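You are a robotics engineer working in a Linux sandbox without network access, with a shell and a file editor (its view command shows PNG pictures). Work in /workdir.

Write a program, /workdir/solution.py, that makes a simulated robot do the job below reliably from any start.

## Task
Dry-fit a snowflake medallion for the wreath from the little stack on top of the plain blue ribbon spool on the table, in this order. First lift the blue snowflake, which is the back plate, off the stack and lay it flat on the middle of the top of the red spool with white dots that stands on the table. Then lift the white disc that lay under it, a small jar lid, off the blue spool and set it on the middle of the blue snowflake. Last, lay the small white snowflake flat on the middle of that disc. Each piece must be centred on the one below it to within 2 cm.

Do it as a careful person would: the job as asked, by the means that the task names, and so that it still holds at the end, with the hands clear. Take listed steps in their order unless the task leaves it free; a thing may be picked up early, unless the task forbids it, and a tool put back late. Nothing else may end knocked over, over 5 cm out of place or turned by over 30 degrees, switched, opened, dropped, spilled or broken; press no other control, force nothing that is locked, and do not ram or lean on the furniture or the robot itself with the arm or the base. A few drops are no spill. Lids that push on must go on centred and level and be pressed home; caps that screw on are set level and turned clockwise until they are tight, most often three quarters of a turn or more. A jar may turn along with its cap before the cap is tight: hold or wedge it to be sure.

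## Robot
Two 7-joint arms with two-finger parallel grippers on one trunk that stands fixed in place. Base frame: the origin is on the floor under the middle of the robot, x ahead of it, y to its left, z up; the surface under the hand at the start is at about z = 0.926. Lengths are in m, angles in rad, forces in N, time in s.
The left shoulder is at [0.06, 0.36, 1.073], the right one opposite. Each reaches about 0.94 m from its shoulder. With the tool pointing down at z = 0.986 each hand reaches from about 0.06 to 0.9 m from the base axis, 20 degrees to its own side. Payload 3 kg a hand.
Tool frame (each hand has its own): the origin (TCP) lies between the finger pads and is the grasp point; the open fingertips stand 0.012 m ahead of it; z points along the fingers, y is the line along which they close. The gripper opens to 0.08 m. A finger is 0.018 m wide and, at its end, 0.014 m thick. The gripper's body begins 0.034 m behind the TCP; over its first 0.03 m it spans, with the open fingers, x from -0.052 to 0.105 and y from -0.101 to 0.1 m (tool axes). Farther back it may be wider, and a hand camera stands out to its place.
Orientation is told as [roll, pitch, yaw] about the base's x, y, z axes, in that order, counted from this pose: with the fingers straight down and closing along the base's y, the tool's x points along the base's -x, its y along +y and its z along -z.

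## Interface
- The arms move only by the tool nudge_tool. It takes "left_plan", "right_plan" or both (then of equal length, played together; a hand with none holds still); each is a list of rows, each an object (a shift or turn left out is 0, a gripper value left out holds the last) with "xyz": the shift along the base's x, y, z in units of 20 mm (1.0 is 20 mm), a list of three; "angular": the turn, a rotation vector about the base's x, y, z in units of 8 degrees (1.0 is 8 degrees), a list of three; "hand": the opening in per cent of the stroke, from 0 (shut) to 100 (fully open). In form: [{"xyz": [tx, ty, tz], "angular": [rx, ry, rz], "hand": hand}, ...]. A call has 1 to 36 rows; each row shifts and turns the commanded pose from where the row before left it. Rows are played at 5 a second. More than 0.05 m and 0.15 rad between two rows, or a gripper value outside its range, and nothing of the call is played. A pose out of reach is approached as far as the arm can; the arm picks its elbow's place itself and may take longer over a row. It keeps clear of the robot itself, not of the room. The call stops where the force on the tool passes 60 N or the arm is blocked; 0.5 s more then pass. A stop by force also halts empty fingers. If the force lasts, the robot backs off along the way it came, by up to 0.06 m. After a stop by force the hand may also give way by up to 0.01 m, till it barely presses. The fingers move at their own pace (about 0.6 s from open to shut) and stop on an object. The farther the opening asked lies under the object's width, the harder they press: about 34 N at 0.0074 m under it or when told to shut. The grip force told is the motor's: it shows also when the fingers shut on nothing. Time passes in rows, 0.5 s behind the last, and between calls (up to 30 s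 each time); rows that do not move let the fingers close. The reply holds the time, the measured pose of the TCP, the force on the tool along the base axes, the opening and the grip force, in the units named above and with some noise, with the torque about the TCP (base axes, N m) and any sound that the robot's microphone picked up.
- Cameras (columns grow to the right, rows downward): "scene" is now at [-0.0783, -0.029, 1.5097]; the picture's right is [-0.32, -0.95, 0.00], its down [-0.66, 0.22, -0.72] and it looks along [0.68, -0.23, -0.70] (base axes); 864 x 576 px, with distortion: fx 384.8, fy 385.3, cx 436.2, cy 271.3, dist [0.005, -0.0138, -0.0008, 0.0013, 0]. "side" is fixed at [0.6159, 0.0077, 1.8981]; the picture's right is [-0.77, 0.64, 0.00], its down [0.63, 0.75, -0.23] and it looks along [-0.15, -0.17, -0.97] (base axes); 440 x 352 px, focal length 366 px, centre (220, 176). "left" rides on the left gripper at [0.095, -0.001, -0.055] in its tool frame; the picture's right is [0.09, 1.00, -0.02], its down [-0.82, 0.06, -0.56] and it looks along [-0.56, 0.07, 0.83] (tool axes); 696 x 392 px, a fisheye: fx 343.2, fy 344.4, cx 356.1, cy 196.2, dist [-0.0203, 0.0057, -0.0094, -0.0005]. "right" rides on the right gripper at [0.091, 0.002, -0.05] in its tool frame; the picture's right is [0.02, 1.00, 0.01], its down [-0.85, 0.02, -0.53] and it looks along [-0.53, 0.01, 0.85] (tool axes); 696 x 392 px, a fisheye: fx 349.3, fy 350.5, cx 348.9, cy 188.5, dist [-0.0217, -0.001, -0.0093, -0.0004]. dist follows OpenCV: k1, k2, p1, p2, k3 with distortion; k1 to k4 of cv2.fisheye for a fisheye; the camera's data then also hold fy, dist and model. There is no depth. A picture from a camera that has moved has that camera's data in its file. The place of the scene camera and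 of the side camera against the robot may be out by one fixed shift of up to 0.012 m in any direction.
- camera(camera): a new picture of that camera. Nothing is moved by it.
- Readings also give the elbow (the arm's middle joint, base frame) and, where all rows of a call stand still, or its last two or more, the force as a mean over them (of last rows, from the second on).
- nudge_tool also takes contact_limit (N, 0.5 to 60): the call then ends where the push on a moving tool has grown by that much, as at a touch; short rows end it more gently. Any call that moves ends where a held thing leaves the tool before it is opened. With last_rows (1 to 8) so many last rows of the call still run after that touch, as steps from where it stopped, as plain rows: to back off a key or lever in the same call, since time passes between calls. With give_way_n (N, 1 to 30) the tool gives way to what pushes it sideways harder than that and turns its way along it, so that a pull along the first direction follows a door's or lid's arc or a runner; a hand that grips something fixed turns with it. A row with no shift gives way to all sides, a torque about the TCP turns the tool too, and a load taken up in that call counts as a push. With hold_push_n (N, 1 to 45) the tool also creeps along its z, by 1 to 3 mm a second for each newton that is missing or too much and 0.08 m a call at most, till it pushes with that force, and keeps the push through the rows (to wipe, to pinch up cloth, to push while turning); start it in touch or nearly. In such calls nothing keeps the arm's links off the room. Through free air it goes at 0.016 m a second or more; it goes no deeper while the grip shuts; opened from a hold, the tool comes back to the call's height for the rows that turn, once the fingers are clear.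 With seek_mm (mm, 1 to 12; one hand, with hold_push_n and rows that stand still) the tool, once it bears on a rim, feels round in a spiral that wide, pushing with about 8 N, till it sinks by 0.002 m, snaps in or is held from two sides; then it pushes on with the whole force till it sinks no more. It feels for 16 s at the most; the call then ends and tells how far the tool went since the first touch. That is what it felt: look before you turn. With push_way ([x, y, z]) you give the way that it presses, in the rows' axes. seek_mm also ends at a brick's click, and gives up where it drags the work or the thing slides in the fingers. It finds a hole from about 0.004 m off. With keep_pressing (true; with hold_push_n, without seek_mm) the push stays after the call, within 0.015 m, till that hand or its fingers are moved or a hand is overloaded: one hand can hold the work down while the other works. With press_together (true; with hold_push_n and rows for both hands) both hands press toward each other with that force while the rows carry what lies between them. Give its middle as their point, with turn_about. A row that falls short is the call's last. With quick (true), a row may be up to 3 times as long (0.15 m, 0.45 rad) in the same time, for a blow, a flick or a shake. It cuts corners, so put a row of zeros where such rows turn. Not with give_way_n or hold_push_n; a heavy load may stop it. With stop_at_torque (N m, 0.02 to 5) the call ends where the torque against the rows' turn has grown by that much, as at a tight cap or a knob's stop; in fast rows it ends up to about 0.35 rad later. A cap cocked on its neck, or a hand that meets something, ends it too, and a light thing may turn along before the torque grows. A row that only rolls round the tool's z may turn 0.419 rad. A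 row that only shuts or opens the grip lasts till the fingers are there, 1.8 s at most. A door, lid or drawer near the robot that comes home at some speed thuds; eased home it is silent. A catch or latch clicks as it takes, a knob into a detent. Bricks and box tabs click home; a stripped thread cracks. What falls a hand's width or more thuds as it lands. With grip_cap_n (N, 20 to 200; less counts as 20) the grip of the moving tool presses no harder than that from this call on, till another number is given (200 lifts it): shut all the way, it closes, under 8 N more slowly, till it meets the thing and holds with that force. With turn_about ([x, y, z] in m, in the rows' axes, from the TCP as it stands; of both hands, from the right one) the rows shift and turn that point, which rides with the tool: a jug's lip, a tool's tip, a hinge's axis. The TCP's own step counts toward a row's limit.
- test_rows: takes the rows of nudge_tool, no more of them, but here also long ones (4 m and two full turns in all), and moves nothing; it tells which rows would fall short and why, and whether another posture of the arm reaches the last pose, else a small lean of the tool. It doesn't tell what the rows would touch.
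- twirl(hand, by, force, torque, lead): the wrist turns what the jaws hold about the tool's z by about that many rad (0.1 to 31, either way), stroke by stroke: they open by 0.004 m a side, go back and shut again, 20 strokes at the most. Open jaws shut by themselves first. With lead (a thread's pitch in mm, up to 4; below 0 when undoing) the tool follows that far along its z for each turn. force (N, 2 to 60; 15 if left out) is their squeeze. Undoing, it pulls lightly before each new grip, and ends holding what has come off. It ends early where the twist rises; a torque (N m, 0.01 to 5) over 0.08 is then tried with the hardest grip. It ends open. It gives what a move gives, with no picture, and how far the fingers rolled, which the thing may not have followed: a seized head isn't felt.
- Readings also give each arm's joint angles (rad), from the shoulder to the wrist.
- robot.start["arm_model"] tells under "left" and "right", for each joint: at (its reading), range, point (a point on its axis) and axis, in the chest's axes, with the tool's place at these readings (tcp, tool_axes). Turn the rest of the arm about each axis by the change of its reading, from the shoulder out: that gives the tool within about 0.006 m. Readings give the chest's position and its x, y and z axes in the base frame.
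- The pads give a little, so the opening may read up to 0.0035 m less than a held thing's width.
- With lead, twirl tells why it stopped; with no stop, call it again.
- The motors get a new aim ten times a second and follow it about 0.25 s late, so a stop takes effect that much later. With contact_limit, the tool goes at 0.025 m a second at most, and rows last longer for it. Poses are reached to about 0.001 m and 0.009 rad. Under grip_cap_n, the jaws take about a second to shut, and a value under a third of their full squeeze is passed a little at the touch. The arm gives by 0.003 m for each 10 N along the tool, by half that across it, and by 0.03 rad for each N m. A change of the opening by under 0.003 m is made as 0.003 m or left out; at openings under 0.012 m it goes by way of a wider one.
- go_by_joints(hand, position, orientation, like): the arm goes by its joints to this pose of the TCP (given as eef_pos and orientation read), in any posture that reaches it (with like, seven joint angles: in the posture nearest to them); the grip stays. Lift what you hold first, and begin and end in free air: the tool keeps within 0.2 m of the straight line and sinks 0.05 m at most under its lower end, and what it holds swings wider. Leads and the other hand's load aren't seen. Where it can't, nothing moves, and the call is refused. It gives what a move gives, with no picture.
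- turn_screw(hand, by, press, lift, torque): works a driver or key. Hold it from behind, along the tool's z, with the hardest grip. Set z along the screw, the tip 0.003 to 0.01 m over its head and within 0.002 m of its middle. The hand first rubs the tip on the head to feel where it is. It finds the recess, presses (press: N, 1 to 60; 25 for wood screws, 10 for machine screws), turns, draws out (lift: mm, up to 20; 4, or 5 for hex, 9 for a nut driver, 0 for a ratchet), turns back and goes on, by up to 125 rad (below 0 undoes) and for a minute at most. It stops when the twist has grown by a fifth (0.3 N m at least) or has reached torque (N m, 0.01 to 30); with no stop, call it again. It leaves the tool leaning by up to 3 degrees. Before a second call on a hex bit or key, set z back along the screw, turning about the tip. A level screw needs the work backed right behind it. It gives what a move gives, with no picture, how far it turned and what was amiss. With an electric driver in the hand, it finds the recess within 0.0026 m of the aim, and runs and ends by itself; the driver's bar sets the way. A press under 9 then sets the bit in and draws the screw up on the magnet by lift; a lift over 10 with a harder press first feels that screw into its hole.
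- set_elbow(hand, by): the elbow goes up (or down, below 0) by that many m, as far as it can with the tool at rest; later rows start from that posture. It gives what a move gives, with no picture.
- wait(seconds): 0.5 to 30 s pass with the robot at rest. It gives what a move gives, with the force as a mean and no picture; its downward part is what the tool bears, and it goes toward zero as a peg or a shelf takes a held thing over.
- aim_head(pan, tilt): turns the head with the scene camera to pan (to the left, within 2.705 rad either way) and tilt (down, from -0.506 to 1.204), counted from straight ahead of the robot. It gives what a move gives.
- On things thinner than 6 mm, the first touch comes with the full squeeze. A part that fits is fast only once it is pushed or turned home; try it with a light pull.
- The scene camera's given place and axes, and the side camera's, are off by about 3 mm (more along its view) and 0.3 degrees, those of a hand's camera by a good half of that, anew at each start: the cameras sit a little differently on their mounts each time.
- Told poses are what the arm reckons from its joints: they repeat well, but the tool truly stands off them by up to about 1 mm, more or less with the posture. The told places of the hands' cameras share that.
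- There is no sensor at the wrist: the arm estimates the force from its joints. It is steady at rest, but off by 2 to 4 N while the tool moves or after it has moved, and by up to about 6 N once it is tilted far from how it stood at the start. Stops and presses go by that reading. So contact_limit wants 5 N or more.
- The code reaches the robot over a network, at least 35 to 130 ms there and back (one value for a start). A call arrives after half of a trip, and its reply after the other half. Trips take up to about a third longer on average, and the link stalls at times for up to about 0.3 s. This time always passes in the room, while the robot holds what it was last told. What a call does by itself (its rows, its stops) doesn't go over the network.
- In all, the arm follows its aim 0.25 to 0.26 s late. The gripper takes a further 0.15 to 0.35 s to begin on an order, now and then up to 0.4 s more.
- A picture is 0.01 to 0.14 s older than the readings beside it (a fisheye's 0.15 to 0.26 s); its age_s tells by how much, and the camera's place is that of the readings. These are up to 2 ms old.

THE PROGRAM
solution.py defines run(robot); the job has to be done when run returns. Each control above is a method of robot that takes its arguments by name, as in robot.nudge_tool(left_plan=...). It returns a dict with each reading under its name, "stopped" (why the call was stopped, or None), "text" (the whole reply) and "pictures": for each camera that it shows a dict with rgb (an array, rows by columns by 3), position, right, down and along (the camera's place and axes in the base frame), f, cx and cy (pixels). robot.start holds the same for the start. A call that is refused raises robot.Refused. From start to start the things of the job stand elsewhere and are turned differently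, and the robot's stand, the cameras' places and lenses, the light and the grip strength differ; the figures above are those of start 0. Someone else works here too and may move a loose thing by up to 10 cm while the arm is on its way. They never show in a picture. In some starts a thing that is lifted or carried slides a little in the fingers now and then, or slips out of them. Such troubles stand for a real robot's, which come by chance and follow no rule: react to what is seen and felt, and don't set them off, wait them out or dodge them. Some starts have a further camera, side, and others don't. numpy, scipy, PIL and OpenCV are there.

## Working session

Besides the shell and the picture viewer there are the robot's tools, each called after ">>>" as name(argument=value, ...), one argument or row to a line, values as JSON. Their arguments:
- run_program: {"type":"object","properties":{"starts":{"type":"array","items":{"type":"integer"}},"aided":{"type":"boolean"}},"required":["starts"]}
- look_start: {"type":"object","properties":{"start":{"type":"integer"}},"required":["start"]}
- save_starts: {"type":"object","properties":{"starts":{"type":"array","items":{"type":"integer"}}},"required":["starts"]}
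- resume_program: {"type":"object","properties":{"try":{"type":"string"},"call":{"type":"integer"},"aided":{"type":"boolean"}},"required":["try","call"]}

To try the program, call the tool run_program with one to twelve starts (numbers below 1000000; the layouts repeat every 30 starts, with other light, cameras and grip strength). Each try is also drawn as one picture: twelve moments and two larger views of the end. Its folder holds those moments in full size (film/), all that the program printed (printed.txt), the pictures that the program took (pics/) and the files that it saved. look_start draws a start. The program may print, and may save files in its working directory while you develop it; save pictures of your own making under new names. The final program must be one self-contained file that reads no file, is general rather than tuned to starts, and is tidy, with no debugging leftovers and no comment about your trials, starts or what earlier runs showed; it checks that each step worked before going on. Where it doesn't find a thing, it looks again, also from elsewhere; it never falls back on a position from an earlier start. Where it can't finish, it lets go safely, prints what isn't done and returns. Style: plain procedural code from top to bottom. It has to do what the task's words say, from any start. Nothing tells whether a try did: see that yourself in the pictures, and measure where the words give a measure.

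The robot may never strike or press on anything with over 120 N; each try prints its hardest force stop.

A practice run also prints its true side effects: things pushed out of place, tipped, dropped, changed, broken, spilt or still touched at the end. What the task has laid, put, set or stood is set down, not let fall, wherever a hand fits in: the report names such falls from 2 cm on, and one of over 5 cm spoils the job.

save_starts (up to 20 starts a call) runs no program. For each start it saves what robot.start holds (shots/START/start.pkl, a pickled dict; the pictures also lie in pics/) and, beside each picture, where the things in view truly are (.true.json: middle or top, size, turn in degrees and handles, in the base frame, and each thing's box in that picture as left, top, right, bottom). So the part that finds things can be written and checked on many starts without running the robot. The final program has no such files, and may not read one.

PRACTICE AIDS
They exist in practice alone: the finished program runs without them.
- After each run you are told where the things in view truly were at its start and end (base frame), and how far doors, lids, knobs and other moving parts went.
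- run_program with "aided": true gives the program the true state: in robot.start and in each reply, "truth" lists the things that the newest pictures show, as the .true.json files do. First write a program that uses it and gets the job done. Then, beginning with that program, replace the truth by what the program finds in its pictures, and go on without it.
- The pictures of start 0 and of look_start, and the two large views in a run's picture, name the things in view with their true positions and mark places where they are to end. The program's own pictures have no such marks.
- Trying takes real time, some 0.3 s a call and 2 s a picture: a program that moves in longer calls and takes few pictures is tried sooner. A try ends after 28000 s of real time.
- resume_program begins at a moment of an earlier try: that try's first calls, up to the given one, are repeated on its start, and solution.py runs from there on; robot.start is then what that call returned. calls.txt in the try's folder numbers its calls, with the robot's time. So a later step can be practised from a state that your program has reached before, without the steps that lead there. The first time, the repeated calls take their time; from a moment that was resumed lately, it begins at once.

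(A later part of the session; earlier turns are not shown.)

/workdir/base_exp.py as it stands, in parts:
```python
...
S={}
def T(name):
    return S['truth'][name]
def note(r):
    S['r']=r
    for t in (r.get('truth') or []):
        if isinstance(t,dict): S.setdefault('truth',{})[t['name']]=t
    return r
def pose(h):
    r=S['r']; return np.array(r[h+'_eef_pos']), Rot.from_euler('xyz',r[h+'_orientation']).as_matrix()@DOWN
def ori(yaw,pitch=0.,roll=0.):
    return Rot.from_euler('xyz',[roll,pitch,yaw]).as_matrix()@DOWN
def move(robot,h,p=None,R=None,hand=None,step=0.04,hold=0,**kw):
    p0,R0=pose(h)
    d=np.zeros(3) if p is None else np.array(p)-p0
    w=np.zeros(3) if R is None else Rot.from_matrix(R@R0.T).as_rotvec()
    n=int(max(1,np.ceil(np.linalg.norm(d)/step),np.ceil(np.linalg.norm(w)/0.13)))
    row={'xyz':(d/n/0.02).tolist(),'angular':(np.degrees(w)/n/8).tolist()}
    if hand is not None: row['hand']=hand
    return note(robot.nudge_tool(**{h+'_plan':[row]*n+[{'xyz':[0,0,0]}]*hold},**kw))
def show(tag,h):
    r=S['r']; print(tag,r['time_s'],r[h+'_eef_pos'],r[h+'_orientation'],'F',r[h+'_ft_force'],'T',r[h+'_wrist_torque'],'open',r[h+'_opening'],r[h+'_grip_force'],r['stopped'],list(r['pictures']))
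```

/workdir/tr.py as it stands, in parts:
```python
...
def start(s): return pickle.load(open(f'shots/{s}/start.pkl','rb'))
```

```bash
cd /workdir; ls runs/004_start0 runs/004_start0/pics; head -62 runs/004_start0/printed.txt | cut -c1-700; cat runs/004_start0/calls.txt | cut -c1-200
```

```text
runs/004_start0:
calls.txt
film
film.png
pics
printed.txt
solution.py

runs/004_start0/pics:
000_left.json
000_left.png
000_right.json
000_right.png
000_scene.json
000_scene.png
000_side.json
000_side.png
002_right.json
002_right.png
004_right.json
004_right.png
007_right.json
007_right.png
016_right.json
016_right.png
018_right.json
018_right.png
<class 'list'> [{'name': 'blue snowflake ornament', 'centre': [0.677, 0.076, 1.016], 'size': [0.073, 0.063, 0.004], 'yaw': -95.0, 'tilt': 0, 'foot_top_z': [1.014, 1.019]}, {'name': 'spare dotted ribbon spool', 'centre': [0.757, -0.113, 0.965], 'size': [0.108, 0.108, 0.073], 'yaw': -5.0, 'tilt': 0, 'foot_top_z': [0
1.1644234657287598
time_s: 1.6
left_eef_pos: [0.5431, 0.1446, 1.1903]
left_orientation: [-0.002, 0.003, -0.004]
left_ft_force: [-1.9, 0.4, 0.8]
left_wrist_torque: [-0.03, -0.21, -0.01]
left_opening: 0.0799
left_grip_force: 0.1
left_joint angles: [0.318, -0.106, 0.096, 1.883, 0.014, 1.367, 0.407]
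left_elbow: [0.1028, 0.337, 1.3961]
right_eef_pos: [0.4578, -0.3149, 1.078]
right_orientation: [0.0, -0.002, 0.0]
right_ft_force: [1.1, -2.5, 1.0]
right_wrist_torque: [0.12, 0.16, 0.15]
right_opening: 0.0799
right_grip_force: 0.1
right_joint angles: [0.04, -0.459, 0.068, 2.519, 0.033, 1.08, 0.086]
right_elbow: [-0.006, -0.3572, 1.393]
right joints allow a turn about the tool's z of: [2.793, -4.712]
chest position: [0.0001, 0.0001, 1.073]
chest axes: [[1.0, 0.0, -0.0001], [0.0, 1.0, -0.0001], [0.0001, 0.0001, 1.0]]
head pan, tilt: [-0.326, 0.773]
['stopped', 'text', 'time_s', 'left_eef_pos', 'left_orientation', 'left_ft_force', 'left_wrist_torque', 'left_opening', 'left_grip_force', 'left_joint angles', 'left_elbow', 'right_eef_pos', 'right_orientation', 'right_ft_force', 'right_wrist_torque', 'right_opening', 'right_grip_force', 'right_joint angles', 'right_elbow', "right joints allow a turn about the tool's z of", 'chest position', 'chest axes', 'head pan, tilt', 'truth', 'pictures']
hover 1.6 [0.4578, -0.3149, 1.078] [0.0, -0.002, 0.0] F [1.1, -2.5, 1.0] T [0.12, 0.16, 0.15] open 0.0799 0.1 None []
0.8981988430023193 taken ['stopped', 'text', 'taken', 'truth', 'pictures'] ['right']
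close 3.4 [0.4878, -0.3159, 0.9585] [-0.002, 0.55, 0.0] F [-0.7, -2.9, 2.2] T [0.04, -0.1, -0.08] open 0.0799 0.2 None []
close 5.1 [0.4577, -0.3146, 0.9678] [0.0, 0.005, 0.089] F [0.5, -1.3, 0.5] T [0.05, 0.12, 0.03] open 0.0799 0.0 None []
touch 9.3 [0.4579, -0.3144, 0.9379] [0.0, 0.004, 0.085] F [-0.7, -1.3, 1.9] T [0.13, -0.07, 0.07] open 0.0799 0.1 stopped in row 17 (right hand): the force on the tool changed by as much as was asked; the commanded pose now lies on the row's line, as far along as the tool got []
time_s: 9.3
left_eef_pos: [0.543, 0.1445, 1.1904]
left_orientation: [-0.002, 0.003, -0.004]
left_ft_force: [-1.7, -0.1, -1.4]
left_wrist_torque: [-0.02, -0.25, 0.08]
left_opening: 0.0799
left_grip_force: 0.1
left_joint angles: [0.318, -0.106, 0.096, 1.885, 0.014, 1.367, 0.407]
left_elbow: [0.103, 0.3369, 1.396]
right_eef_pos: [0.4579, -0.3144, 0.9379]
right_orientation: [0.0, 0.004, 0.085]
right_ft_force: [-0.7, -1.3, 1.9]
right_wrist_torque: [0.13, -0.07, 0.07]
right_opening: 0.0799
right_grip_force: 0.1
right_joint angles: [0.045, -0.215, 0.07, 2.698, 0.026, 0.661, 0.009]
right_elbow: [0.073, -0.3538, 1.399]
right joints allow a turn about the tool's z of: [2.094, -3.84]
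chest position: [-0.0, -0.0, 1.073]
chest axes: [[1.0, 0.0, 0.0], [0.0, 1.0, 0.0], [0.0, 0.0, 1.0]]
head pan, tilt: [-0.326, 0.773]
stopped in row 17 (right hand): the force on the tool changed by as much as was asked; the commanded pose now lies on the row's line, as far along as the tool got
wait 10.4 [0.4579, -0.3144, 0.938] [0.002, 0.004, 0.085] F [-0.8, -1.5, 2.2] T [0.11, -0.06, 0.07] open 0.0799 0.1 None []
up 11.9 [0.4579, -0.3144, 0.938] [0.002, 0.004, 0.085] F [-0.8, -1.4, 2.2] T [0.11, -0.05, 0.06] open 0.0799 0.0 None []
up 13.3 [0.4578, -0.3147, 0.9393] [0.002, 0.004, 0.087] F [-0.6, -0.9, 1.2] T [0.02, -0.06, 0.0] open 0.0799 0.2 None []
up 14.7 [0.4578, -0.3147, 0.94] [0.002, 0.004, 0.087] F [-0.8, -1.4, 0.6] T [0.03, -0.04, 0.05] open 0.0799 0.0 None []
grip 17.5 [0.4578, -0.3147, 0.9399] [0.002, 0.004, 0.087] F [-0.7, -1.5, 0.7] T [0.04, -0.03, 0.04] open 0.0575 19.2 None []
time_s: 17.5
left_eef_pos: [0.543, 0.1445, 1.1904]
left_orientation: [-0.002, 0.003, -0.004]
left_ft_force: [-1.8, -0.2, -1.2]
left_mean force: [-1.75, -0.14, -1.26]
left_wrist_torque: [-0.02, -0.25, 0.08]
1 1.6 s nudge_tool
2 1.7 s camera
3 3.4 s nudge_tool
4 3.5 s camera
5 5.1 s nudge_tool
6 5.2 s camera
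7 9.3 s nudge_tool
8 10.4 s wait
9 11.9 s nudge_tool
10 13.3 s nudge_tool
11 14.7 s nudge_tool
12 17.5 s nudge_tool
13 17.7 s camera
14 18.7 s nudge_tool
15 18.8 s camera
```

```bash
cd /workdir; cat > mont.py <<'E'
import sys,cv2,numpy as np,os
out=sys.argv[1]; cols=int(sys.argv[2]); sc=float(sys.argv[3]); fs=sys.argv[4:]
ims=[]
for f in fs:
    im=cv2.imread(f); h,w=im.shape[:2]; k=sc*696/w
    im=cv2.resize(im,None,fx=k,fy=k,interpolation=cv2.INTER_AREA if k<1 else cv2.INTER_CUBIC)
    cv2.putText(im,os.path.basename(f)[:-4],(4,16),0,0.5,(0,255,255),1); ims.append(im)
H=max(i.shape[0] for i in ims); W=max(i.shape[1] for i in ims)
ims=[cv2.copyMakeBorder(i,0,H-i.shape[0],0,W-i.shape[1],0) for i in ims]
while len(ims)%cols: ims.append(ims[0]*0)
cv2.imwrite(out,np.vstack([np.hstack(ims[i:i+cols]) for i in range(0,len(ims),cols)]))
E
python3 mont.py pics/m.png 2 1.2 runs/004_start0/pics/{002,004,007,016}_right.png
```

```text
(no output)
```

View /workdir/pics/m.png

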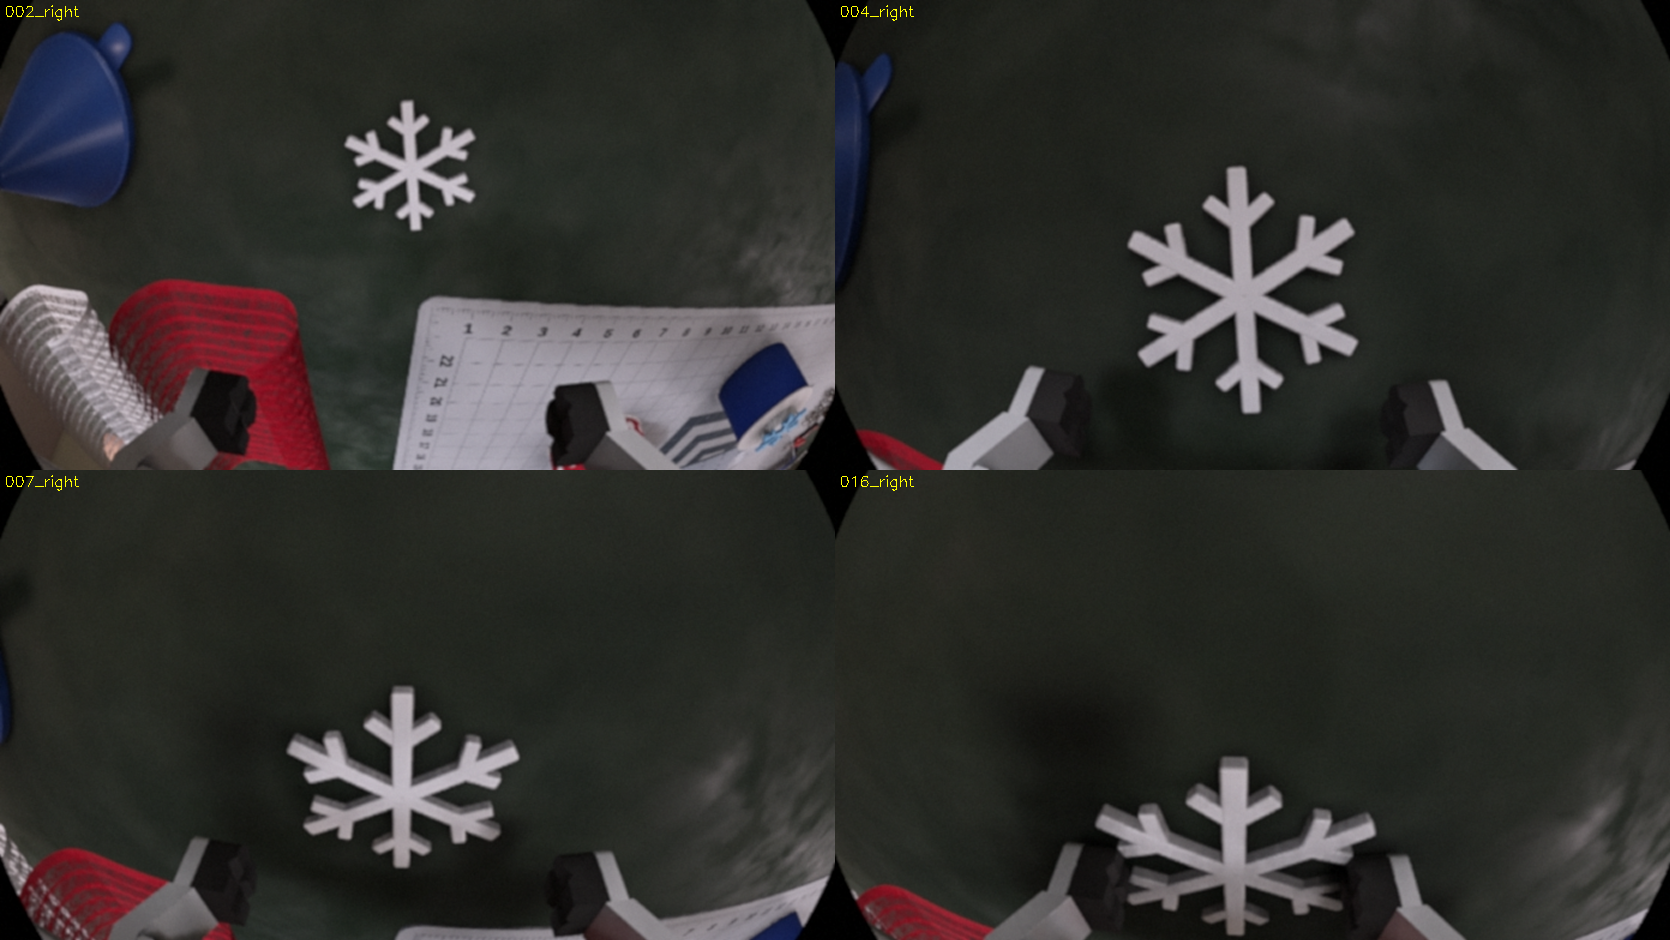

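```bash
cd /workdir; sed -i "s/^    S\['r'\]=r$/    if 'time_s' in r: S['r']=r/" base_exp.py; cat base_exp.py > solution.py; cat >> solution.py <<'E'
def run(robot):
    note(robot.start); h='right'
    w=T('white snowflake ornament'); tz=w['foot_top_z'][0]
    for off,dx,cap in [(0,0,200),(30,0,20),(15,0,20),(8,0,20),(0,0.005,20),(0,0.01,20),(30,0.006,20)]:
        w=T('white snowflake ornament'); c=np.array(w['centre'])
        yaw=np.radians((w['yaw']+30)%60-30+off)
        p=np.array([c[0]+dx*np.cos(yaw),c[1]+dx*np.sin(yaw),tz+0.0128])
        move(robot,h,p+[0,0,0.02],ori(yaw)); move(robot,h,p,contact_limit=6)
        move(robot,h,hand=0,hold=4,grip_cap_n=cap); o=S['r']['right_opening'],S['r']['right_grip_force']
        move(robot,h,p+[0,0,0.02]); note(robot.camera(camera='right')); w2=T('white snowflake ornament')
        print(off,dx,cap,o,S['r']['right_opening'],np.round(np.array(w2['centre'])-c,3),w2['yaw']-w['yaw'],w2['tilt'])
        move(robot,h,p,contact_limit=6); move(robot,h,hand=100); move(robot,h,p+[0,0,0.03]); note(robot.camera(camera='right'))
    move(robot,h,[0.35,-0.15,1.3],ori(0))
    move(robot,h,[0.3,-0.03,1.42],ori(-np.pi/2)); show('pose',h)
    r=robot.aim_head(pan=0,tilt=0.1)
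    r=robot.camera(camera='scene')
    move(robot,h,[0.5,-0.2,1.3],ori(0))
    for dz in [0.024,0.020,0.015,0.010,0.005,0.001]:
        s=T('spare dotted ribbon spool'); c=np.array(s['centre']); z0,z1=s['foot_top_z']; rad=s['size'][0]/2
        p=np.array([c[0]-rad-0.06,c[1],z0+0.012+dz])
        move(robot,h,p+[0,0,0.1 if dz==0.024 else 0],ori(0)); move(robot,h,p)
        p[0]=c[0]-rad-0.012
        move(robot,h,p,contact_limit=8); q,_=pose(h); show('push',h)
        move(robot,h,q-[0.03,0,0])
        note(robot.camera(camera='side')); c2=np.array(T('spare dotted ribbon spool')['centre'])
        print('spool top behind tcp',z1-q[2],'half width',c2[0]-rad-q[0],c2-c)
E
```

```text
(no output)
```

>>> run_program(
  starts=[0],
  aided=true,
)

```text
start 0: the program ran to its end; ended at 115 s after 98 calls; force stops 0; side effects: spare ribbon was pushed out of place; petal was pushed out of place; petal was pushed out of place; petal was pushed out of place; picture: runs/005_start0/film.png
truly, at the start (base frame, m): blue snowflake ornament middle [0.677, 0.076, 1.016], turned -95.0 degrees; spare dotted ribbon spool middle [0.757, -0.113, 0.965], turned -5.0 degrees; white jar lid middle [0.677, 0.076, 1.008], turned -95.0 degrees; white snowflake ornament middle [0.458, -0.315, 0.928], turned -175.0 degrees; spare plain ribbon spool middle [0.677, 0.076, 0.965], turned -95.0 degrees; red hat mesh square middle [0.687, -0.458, 0.955], its own corners [[0.548, -0.404, 0.994], [0.545, -0.491, 1.01], [0.826, -0.507, 1.013], [0.829, -0.413, 0.995]], 54% lying open; funnel middle [0.413, -0.534, 0.993], turned 127.0 degrees
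truly, at the end (base frame, m): blue snowflake ornament middle [0.677, 0.076, 1.016], turned -95.0 degrees; spare dotted ribbon spool middle [0.912, -0.113, 0.965], turned -15.0 degrees; white jar lid middle [0.677, 0.076, 1.008], turned -95.0 degrees; white snowflake ornament middle [0.46, -0.316, 0.928], turned -156.0 degrees; mesh petal middle [0.991, -0.143, 0.956], its own corners [[0.985, -0.059, 0.949], [0.987, -0.223, 0.961], [0.997, -0.223, 0.968], [0.993, -0.059, 0.949]], 58% lying open; spare plain ribbon spool middle [0.677, 0.076, 0.965], turned -95.0 degrees; zip tie middle [0.988, 0.011, 0.958]; mesh petal middle [1.019, -0.194, 0.957], its own corners [[1.006, -0.127, 0.96], [1.019, -0.276, 0.958], [1.033, -0.275, 0.965], [1.02, -0.126, 0.967]], 63% lying open; zip tie middle [0.982, 0.062, 0.958]; zip tie middle [1.027, 0.033, 0.958]; zip tie middle [1.018, 0.084, 0.958]; mesh petal middle [1.083, -0.132, 0.973], its own corners [[1.046, -0.059, 0.963], [1.112, -0.226, 0.99], [1.126, -0.22, 0.989], [1.06, -0.054, 0.965]], 68% lying open; cutting mat middle [0.922, 0.163, 0.927], turned -95.0 degrees; mesh petal middle [1.076, -0.193, 0.961], its own corners [[1.05, -0.114, 0.961], [1.091, -0.293, 0.971], [1.106, -0.29, 0.973], [1.064, -0.111, 0.964]], 68% lying open; mesh petal middle [1.063, -0.242, 0.944], its own corners [[1.036, -0.174, 0.951], [1.08, -0.33, 0.946], [1.095, -0.327, 0.949], [1.05, -0.17, 0.954]], 66% lying open; zip tie middle [1.059, 0.057, 0.958]
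0 0 200 (0.0571, 33.9) 0.0571 [0.    0.001 0.019] 0.0 0
30 0 20 (0.0717, 19.6) 0.0717 [0.    0.    0.022] 0.0 0
15 0 20 (0.0588, 19.1) 0.0588 [-0.003  0.     0.02 ] 13.0 0
8 0 20 (0.0592, 19.3) 0.0592 [0.003 0.001 0.019] 7.0 0
0 0.005 20 (0.0598, 20.4) 0.0598 [-0.001  0.     0.021] -1.0 0
0 0.01 20 (0.0619, 19.6) 0.0619 [0.   0.   0.02] 0.0 0
30 0.006 20 (0.0717, 20.0) 0.0717 [0.   0.   0.02] 0.0 0
pose 74.9 [0.3001, -0.03, 1.4208] [0.007, -0.003, -1.571] F [0.7, -1.5, 1.4] T [0.06, 0.01, 0.14] open 0.0799 0.0 None []
push 86.0 [0.6906, -0.1132, 0.9636] [-0.004, -0.002, -0.007] F [-0.7, 0.4, 1.0] T [-0.22, 0.09, 0.09] open 0.0799 0.0 None []
spool top behind tcp 0.03739999999999988 half width 0.01639999999999997 [0.004 0.    0.   ]
push 91.3 [0.6943, -0.1131, 0.96] [0.004, -0.002, 0.003] F [-1.0, -1.2, 0.3] T [-0.21, -0.05, 0.09] open 0.0799 0.0 None []
spool top behind tcp 0.040999999999999925 half width 0.017699999999999938 [0.005 0.    0.   ]
push 96.5 [0.6999, -0.1124, 0.955] [-0.004, 0.002, 0.005] F [-2.0, -1.5, -0.3] T [0.11, -0.06, 0.15] open 0.0799 0.1 None []
spool top behind tcp 0.04599999999999993 half width 0.05010000000000003 [0.038 0.    0.   ]
push 101.8 [0.7376, -0.1128, 0.9497] [0.002, 0.004, -0.002] F [-1.4, -1.2, 0.8] T [0.01, -0.2, 0.18] open 0.0799 0.0 None []
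spool top behind tcp 0.0512999999999999 half width 0.05039999999999989 [0.038 0.    0.   ]
push 107.0 [0.7756, -0.1128, 0.9453] [0.001, 0.003, -0.003] F [-2.6, -1.6, 0.7] T [0.16, -0.1, -0.07] open 0.0799 0.0 None []
spool top behind tcp 0.05569999999999986 half width 0.0464 [0.034 0.    0.   ]
push 113.7 [0.8102, -0.1132, 0.9406] [0.002, -0.004, 0.007] F [-2.7, -0.7, 0.2] T [0.01, -0.29, 0.12] open 0.0799 0.0 None []
spool top behind tcp 0.0603999999999999 half width 0.047799999999999954 [0.036 0.    0.   ]
```

```bash
cd /workdir; ls runs/005_start0/pics runs/005_start0/film | tr '\n' ' '; f=$(ls runs/005_start0/pics/*scene.png | tail -1); cp $f pics/m.png
```

```text
runs/005_start0/film: 00_0s.png 01_11s.png 02_22s.png 03_28s.png 04_41s.png 05_55s.png 06_67s.png 07_77s.png 08_88s.png 09_93s.png 10_104s.png 11_115s.png  runs/005_start0/pics: 000_left.json 000_left.png 000_right.json 000_right.png 000_scene.json 000_scene.png 000_side.json 000_side.png 006_right.json 006_right.png 010_right.json 010_right.png 017_right.json 017_right.png 021_right.json 021_right.png 027_right.json 027_right.png 032_right.json 032_right.png 038_right.json 038_right.png 042_right.json 042_right.png 048_right.json 048_right.png 053_right.json 053_right.png 059_right.json 059_right.png 063_right.json 063_right.png 069_right.json 069_right.png 074_right.json 074_right.png 079_scene.json 079_scene.png 086_side.json 086_side.png 092_side.json 092_side.png 098_side.json 098_side.png 104_side.json 104_side.png 110_side.json 110_side.png 116_side.json 116_side.png 
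```

View /workdir/pics/m.png

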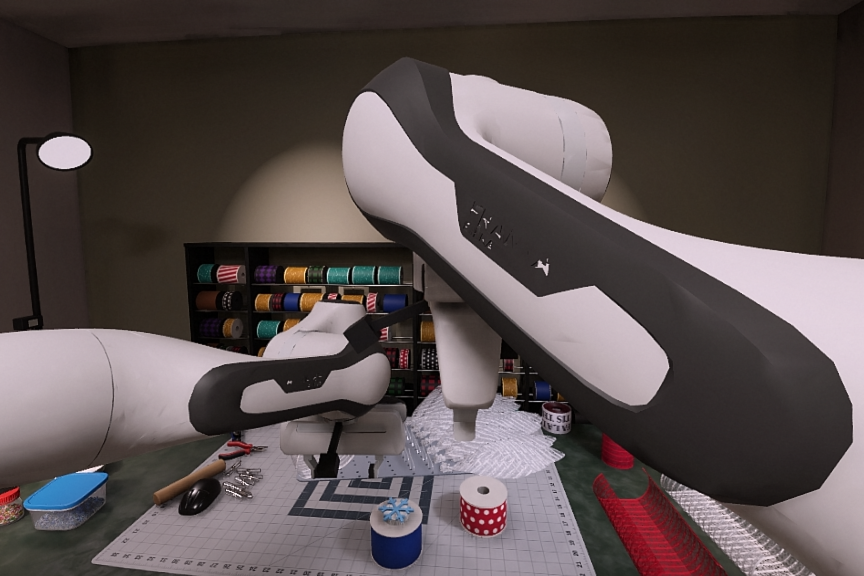

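View /workdir/runs/005_start0/film.png

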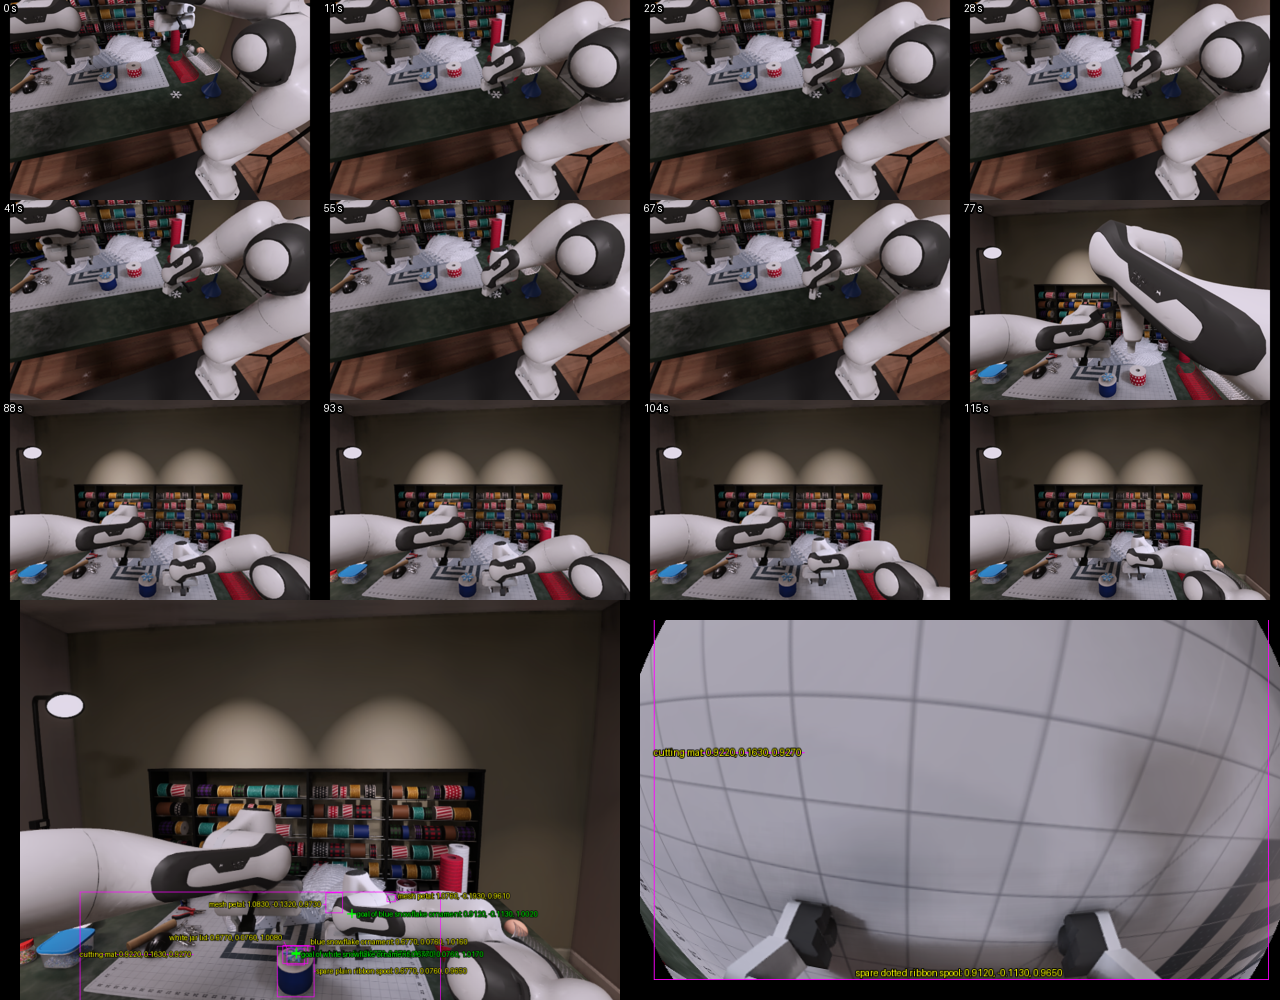

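```bash
cd /workdir; cat base_exp.py > solution.py; cat >> solution.py <<'E'
def run(robot):
    note(robot.start); h='right'
    cam=robot.start['pictures'][h]; p,R=pose(h); print('cam',R.T@(cam['position']-p),R.T@cam['along'])
    first=True
    for ex,ey in [(-0.03,0),(-0.045,0),(-0.056,0),(-0.03,0.03),(-0.03,0.045),(-0.03,0.06),(-0.03,0.075),(-0.03,0.09),(-0.03,-0.03),(-0.03,-0.045),(-0.03,-0.06),(-0.03,-0.075),(-0.03,-0.09),(-0.024,-0.085),(-0.021,-0.085),(-0.017,-0.085),(-0.013,0),
                  (0.013,0),(0.03,0),(0.07,0),(0.085,0),(0.1,0),(0.11,0),(0.03,0.06),(0.03,0.07),(0.03,0.08),(0.03,-0.06),(0.03,-0.07),(0.03,-0.08),(0.024,-0.085),(0.021,-0.085)]:
        s=T('spare dotted ribbon spool'); c=np.array(s['centre']); z0,z1=s['foot_top_z']; rad=s['size'][0]/2
        off=np.array([-(ex+np.sign(ex)*rad),ey,0])
        p=c-off; p[2]=z1+0.02
        q,_=pose(h)
        if not first: move(robot,h,[q[0],q[1],p[2]])
        first=False
        move(robot,h,p,ori(0)); p[2]=z1-0.025; move(robot,h,p,ori(0))
        p[2]=z0+0.014
        r=move(robot,h,p,ori(0),step=0.002,contact_limit=5); q,R=pose(h)
        note(robot.camera(camera='side')); c2=np.array(T('spare dotted ribbon spool')['centre'])
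        print(ex,ey,'behind',round(z1-q[2],4),bool(r['stopped']),np.round(c2-c,3),T('spare dotted ribbon spool')['tilt'],r['right_ft_force'],r['right_wrist_torque'])
    move(robot,h,q+[0,0,0.2])
E
```

```text
(no output)
```

>>> run_program(
  starts=[27],
  aided=true,
)

```text
start 27: the program ran to its end; ended at 206 s after 155 calls; force stops 0; side effects: none; picture: runs/006_start27/film.png
truly, at the start (base frame, m): blue snowflake ornament middle [0.636, 0.082, 1.01], turned -88.0 degrees; spare dotted ribbon spool middle [0.623, -0.187, 0.959], turned 120.0 degrees; white jar lid middle [0.636, 0.082, 1.001], turned -88.0 degrees; white snowflake ornament middle [0.398, -0.037, 0.923], turned -45.0 degrees; spare plain ribbon spool middle [0.636, 0.082, 0.959], turned -88.0 degrees; red hat mesh square middle [0.711, -0.441, 0.949], its own corners [[0.568, -0.406, 0.988], [0.576, -0.492, 1.004], [0.855, -0.473, 1.006], [0.846, -0.379, 0.989]], 55% lying open; wire clip middle [0.747, 0.495, 0.936], turned -101.0 degrees; wire clip jaw middle [0.739, 0.493, 0.931], turned to -0.0 degrees (shut 0.0, open 30.0); wire clip middle [0.739, 0.516, 0.928], turned 75.0 degrees; wire clip jaw middle [0.748, 0.517, 0.928], turned to -0.0 degrees (shut 0.0, open 30.0); cutting mat middle [0.866, 0.198, 0.921], turned -88.0 degrees; left mouse button middle [0.689, 0.57, 0.947], slid to -0.0 (shut 0.0, open 0.001); scroll wheel middle [0.681, 0.584, 0.944], turned to 0.0 degrees (shut 0.0, open 360.0); wire clip middle [0.762, 0.537, 0.928], turned 78.0 degrees; wire clip middle [0.784, 0.524, 0.928], turned 70.0 degrees; wire clip jaw middle [0.771, 0.539, 0.928], turned to -0.0 degrees (shut 0.0, open 30.0)
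truly, at the end (base frame, m): blue snowflake ornament middle [0.636, 0.082, 1.01], turned -88.0 degrees; spare dotted ribbon spool middle [0.626, -0.187, 0.959], turned 119.0 degrees; white jar lid middle [0.636, 0.082, 1.001], turned -88.0 degrees; white snowflake ornament middle [0.398, -0.037, 0.923], turned -45.0 degrees; spare plain ribbon spool middle [0.636, 0.082, 0.959], turned -88.0 degrees; mesh petal middle [0.902, -0.105, 0.949], its own corners [[0.901, -0.021, 0.943], [0.893, -0.185, 0.954], [0.904, -0.185, 0.96], [0.909, -0.022, 0.944]], 61% lying open; mesh petal middle [0.936, -0.154, 0.951], its own corners [[0.922, -0.089, 0.954], [0.937, -0.236, 0.953], [0.951, -0.235, 0.96], [0.937, -0.088, 0.961]], 62% lying open; zip tie middle [0.902, 0.048, 0.952]; wire clip middle [0.747, 0.495, 0.936], turned -101.0 degrees; wire clip jaw middle [0.739, 0.493, 0.931], turned to -0.0 degrees (shut 0.0, open 30.0); zip tie middle [0.896, 0.099, 0.952]; mesh petal middle [0.999, -0.092, 0.967], its own corners [[0.961, -0.021, 0.957], [1.029, -0.185, 0.984], [1.042, -0.179, 0.982], [0.974, -0.015, 0.959]], 67% lying open; mesh petal middle [0.993, -0.153, 0.955], its own corners [[0.965, -0.075, 0.955], [1.009, -0.252, 0.965], [1.024, -0.248, 0.967], [0.98, -0.072, 0.958]], 69% lying open; wire clip middle [0.739, 0.516, 0.928], turned 75.0 degrees; wire clip jaw middle [0.748, 0.517, 0.928], turned to -0.0 degrees (shut 0.0, open 30.0); cutting mat middle [0.866, 0.198, 0.921], turned -88.0 degrees
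truly, parts that move: wire clip jaw turns from 0 (shut) to 30 (open) degrees: -0 at the start, -0 to -0 on the way, -0 at the end; wire clip jaw turns from 0 (shut) to 30 (open) degrees: -0 at the start, -0 to -0 on the way, -0 at the end; left mouse button slides from 0 (shut) to 1 (open) mm: -0 at the start, -0 to -0 on the way, -0 at the end; scroll wheel turns from 0 (shut) to 360 (open) degrees: 0 at the start, 0 to 0 on the way, 0 at the end; wire clip jaw turns from 0 (shut) to 30 (open) degrees: -0 at the start, -0 to -0 on the way, -0 at the end; wire clip jaw turns from 0 (shut) to 30 (open) degrees: -0 at the start, -0 to -0 on the way, -0 at the end
0.0515    ] [-0.5015556  -0.02270316  0.8648    ]
-0.03 0 behind 0.0451 True [0. 0. 0.] 0 [-0.2, 0.6, 0.1] [-0.05, -0.03, -0.03]
-0.045 0 behind 0.0452 True [0. 0. 0.] 0 [-0.2, -0.1, 0.1] [0.36, 0.13, 0.15]
-0.056 0 behind 0.0587 False [0. 0. 0.] 0 [0.4, 0.8, 1.3] [0.05, -0.05, 0.11]
-0.03 0.03 behind 0.0454 True [0. 0. 0.] 0 [-0.1, 0.8, 1.8] [0.15, -0.1, -0.01]
-0.03 0.045 behind 0.0452 True [0. 0. 0.] 0 [-0.6, 0.9, 1.3] [0.06, 0.09, 0.07]
-0.03 0.06 behind 0.058 False [0. 0. 0.] 0 [1.0, -0.3, 1.8] [0.18, 0.05, 0.16]
-0.03 0.075 behind 0.0584 False [0. 0. 0.] 0 [-0.4, 1.7, 1.3] [-0.16, 0.21, 0.17]
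-0.03 0.09 behind 0.0573 False [0. 0. 0.] 0 [0.3, 1.3, 0.6] [0.03, 0.01, 0.22]
-0.03 -0.03 behind 0.0452 True [0. 0. 0.] 0 [-0.3, -0.4, 1.3] [0.09, 0.01, 0.17]
-0.03 -0.045 behind 0.0454 True [0. 0. 0.] 0 [0.7, 0.3, 0.4] [0.04, 0.11, 0.12]
-0.03 -0.06 behind 0.0594 False [0. 0. 0.] 0 [-0.4, 1.0, 0.9] [0.1, -0.08, 0.2]
-0.03 -0.075 behind 0.0574 False [0. 0. 0.] 0 [0.2, 1.3, 0.8] [0.02, 0.08, 0.1]
-0.03 -0.09 behind 0.0572 False [0. 0. 0.] 0 [1.1, 0.1, 0.8] [0.06, 0.05, 0.09]
-0.024 -0.085 behind 0.0579 False [0. 0. 0.] 0 [0.7, -0.4, 0.4] [0.27, 0.21, 0.19]
-0.021 -0.085 behind 0.0575 False [0. 0. 0.] 0 [0.5, 0.8, 1.0] [0.09, 0.17, 0.02]
-0.017 -0.085 behind 0.0589 False [0.003 0.    0.   ] 0 [0.9, -0.6, 0.1] [0.24, 0.22, 0.23]
-0.013 0 behind 0.0341 True [0. 0. 0.] 0 [0.6, 1.2, 1.7] [-0.14, 0.2, 0.04]
0.013 0 behind 0.0344 True [0. 0. 0.] 0 [1.4, 1.2, 1.4] [-0.1, 0.21, 0.1]
0.03 0 behind 0.0495 True [0. 0. 0.] 0 [1.0, 2.0, 1.7] [-0.12, 0.01, 0.01]
0.07 0 behind 0.0492 True [0. 0. 0.] 0 [1.0, 0.8, 1.6] [0.07, 0.09, 0.28]
0.085 0 behind 0.0498 True [0. 0. 0.] 0 [0.9, 1.6, 1.3] [-0.15, 0.03, -0.1]
0.1 0 behind 0.0572 True [0. 0. 0.] 0 [4.1, -0.2, 7.2] [0.0, 1.37, 0.19]
0.11 0 behind 0.0591 False [0. 0. 0.] 0 [0.3, 2.1, 1.4] [-0.07, -0.08, 0.13]
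0.03 0.06 behind 0.0499 True [0. 0. 0.] 0 [0.5, 0.0, 2.5] [-0.08, 0.11, 0.21]
0.03 0.07 behind 0.0592 False [0. 0. 0.] 0 [0.5, 0.3, 1.3] [0.11, 0.05, -0.1]
0.03 0.08 behind 0.0579 False [0. 0. 0.] 0 [1.0, 0.7, 0.1] [0.27, 0.22, 0.19]
0.03 -0.06 behind 0.0492 True [0. 0. 0.] 0 [1.4, 1.6, 1.8] [-0.14, 0.25, 0.0]
0.03 -0.07 behind 0.0585 False [0. 0. 0.] 0 [0.8, 0.6, 2.0] [0.12, 0.2, 0.22]
0.03 -0.08 behind 0.0584 False [0. 0. 0.] 0 [1.4, 1.4, 2.3] [-0.02, 0.1, 0.18]
0.024 -0.085 behind 0.0593 False [0. 0. 0.] 0 [1.1, 0.7, 0.6] [0.06, 0.26, 0.16]
0.021 -0.085 behind 0.0579 False [0. 0. 0.] 0 [0.2, 0.0, 1.2] [0.19, -0.03, 0.14]
```

```bash
cd /workdir
cat base_exp.py > solution.py; cat >> solution.py <<'E'
import json
def both(robot,goals):
    ds={}
    for h,(p,R) in goals.items():
        p0,R0=pose(h); ds[h]=(np.array(p)-p0,Rot.from_matrix(R@R0.T).as_rotvec())
    n=int(max(max(1,np.ceil(np.linalg.norm(d)/0.04),np.ceil(np.linalg.norm(w)/0.13)) for d,w in ds.values()))
    return note(robot.nudge_tool(**{h+'_plan':[{'xyz':(d/n/0.02).tolist(),'angular':(np.degrees(w)/n/8).tolist()}]*n+[{}]*2 for h,(d,w) in ds.items()}))
def run(robot):
    note(robot.start)
    z=min(1.38,(pose('left')[0][2]+pose('right')[0][2])/2+0.2)
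    both(robot,{h:([*pose(h)[0][:2],z],pose(h)[1]) for h in ['left','right']})
    for i in range(8):
        g={'left':([0.52,0.0+0.065*i,z],ori(-np.pi/2+0.2,-0.3)),'right':([0.52,-0.455+0.065*i,z],ori(np.pi/2-0.2,-0.3))}
        g={h:(p,ori(s*(np.pi/2-0.2),0.3)) for (h,(p,R)),s in zip(g.items(),(-1,1))}
        r=both(robot,g)
        if i in (0,7): print([np.round(pose(h)[0]-g[h][0],3).tolist() for h in g],r['stopped'])
        for h in g: note(robot.camera(camera=h))
    json.dump(S['truth'],open('truth.json','w'))
E
```

```text
(no output)
```

>>> run_program(
  starts=[2],
  aided=true,
)

```text
start 2: the program ran to its end; ended at 15 s after 25 calls; force stops 0; side effects: none; picture: runs/007_start2/film.png
truly, at the start (base frame, m): blue snowflake ornament middle [0.69, 0.026, 1.064], turned -96.0 degrees; spare dotted ribbon spool middle [0.642, -0.23, 1.01], turned 52.0 degrees; white jar lid middle [0.69, 0.026, 1.055], turned -96.0 degrees; white snowflake ornament middle [0.4, -0.281, 0.972], turned -20.0 degrees; white mesh roll middle [0.472, -0.458, 1.114], turned -139.0 degrees; red hat mesh square middle [0.691, -0.497, 0.998], its own corners [[0.556, -0.442, 1.036], [0.552, -0.528, 1.052], [0.827, -0.547, 1.055], [0.831, -0.455, 1.037]], 55% lying open; spare plain ribbon spool middle [0.69, 0.026, 1.01], turned -96.0 degrees; mesh square middle [0.715, -0.684, 0.998], its own corners [[0.576, -0.639, 1.036], [0.578, -0.725, 1.052], [0.854, -0.725, 1.055], [0.852, -0.633, 1.037]], 54% lying open
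truly, at the end (base frame, m): blue snowflake ornament middle [0.69, 0.026, 1.064], turned -96.0 degrees; spare dotted ribbon spool middle [0.642, -0.23, 1.01], turned 52.0 degrees; white jar lid middle [0.69, 0.026, 1.055], turned -96.0 degrees; white snowflake ornament middle [0.4, -0.281, 0.972], turned -20.0 degrees; spare plain ribbon spool middle [0.69, 0.026, 1.01], turned -96.0 degrees
[[-0.009, 0.059, -0.001], [0.01, 0.017, 0.001]] None
[[0.0, -0.033, -0.0], [-0.002, -0.078, -0.001]] None
```

```bash
cd /workdir; python3 mont.py pics/m.png 3 0.8 $(ls runs/007_start2/pics/*_right.png | sed -n '2p;3p;6p;9p') $(ls runs/007_start2/pics/*_left.png | sed -n '2p;5p;9p') runs/007_start2/film/03* runs/007_start2/film/11*
```

```text
(no output)
```

View /workdir/pics/m.png

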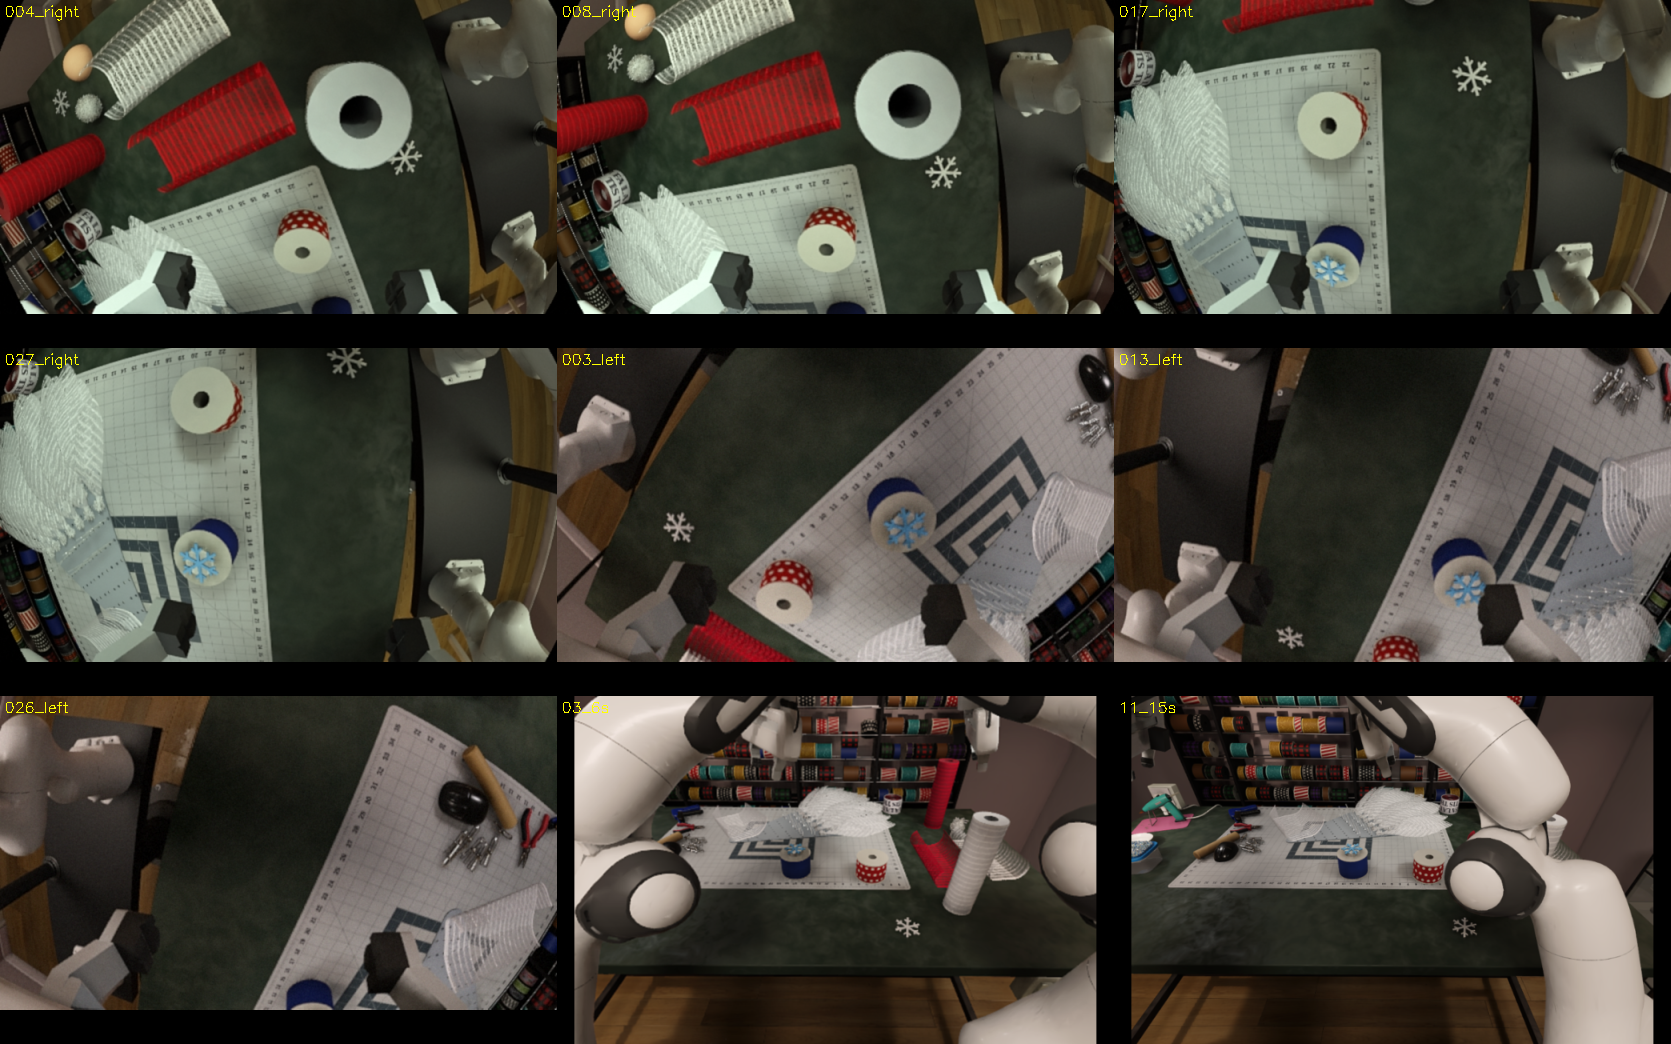

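```bash
cd /workdir; cat >> base_exp.py <<'E'
import json
def both(robot,goals):
    ds={}
    for h,(p,R) in goals.items():
        p0,R0=pose(h); ds[h]=(np.array(p)-p0,Rot.from_matrix(R@R0.T).as_rotvec())
    n=int(max(max(1,np.ceil(np.linalg.norm(d)/0.04),np.ceil(np.linalg.norm(w)/0.13)) for d,w in ds.values()))
    return note(robot.nudge_tool(**{h+'_plan':[{'xyz':(d/n/0.02).tolist(),'angular':(np.degrees(w)/n/8).tolist()}]*n+[{}]*2 for h,(d,w) in ds.items()}))
def go(robot,h,p,yaw,pitch=0):
    R=ori(yaw,pitch); r=move(robot,h,p,R); q,Q=pose(h)
    print(h[0],p,yaw,pitch,'err',np.round((q-p)*1000).tolist(),round(Rot.from_matrix(Q@R.T).magnitude(),2),'q',np.round(r[h+'_joint angles'],2).tolist(),'E',np.round(r[h+'_elbow'],2).tolist(),r['text'].split('head pan')[1].split('\n')[1:])
E
cat base_exp.py > solution.py; cat >> solution.py <<'E'
def run(robot):
    note(robot.start)
    go(robot,'left',[0.5,0.4,1.3],0)
    h='right'
    for a in [([0.55,-0.3,1.38],0,0),([0.55,-0.45,1.38],0,0.35),([0.55,-0.2,1.38],0,0.35),([0.55,-0.03,1.38],0,0.35),([0.55,-0.2,1.3],0,0),
              ([0.55,-0.2,1.3],1.5,0),([0.52,0,1.36],1.5,0),([0.68,0.05,1.2],1.57,0),([0.72,0.06,1.1],1.57,0),([0.72,0.06,1.1],0.5,0),([0.72,0.06,1.1],-1.3,0),([0.72,0.06,1.1],0.5,0),([0.72,0.15,1.1],0.6,-0.25),([0.72,0.15,1.25],0.6,-0.25),([0.72,0.15,1.1],0.6,-0.25),([0.72,0.15,1.1],0.6,0),
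              ([0.4,0,1.1],0,0),([0.4,0,0.98],1.5,0),([0.4,0,0.98],-1,0),([0.36,-0.3,0.98],-1,0),([0.36,-0.3,0.98],1,0),([0.5,-0.3,1.2],0,0)]:
        go(robot,h,*a)
    r=robot.test_rows(right_plan=[{'xyz':[5,5,0]},{'xyz':[10,15,0]}]); print({k:v for k,v in r.items() if k not in('pictures','truth')})
    r=robot.test_rows(right_plan=[{'xyz':[5,5,0]}]); print({k:v for k,v in r.items() if k not in('pictures','truth')})
E
```

```text
(no output)
```

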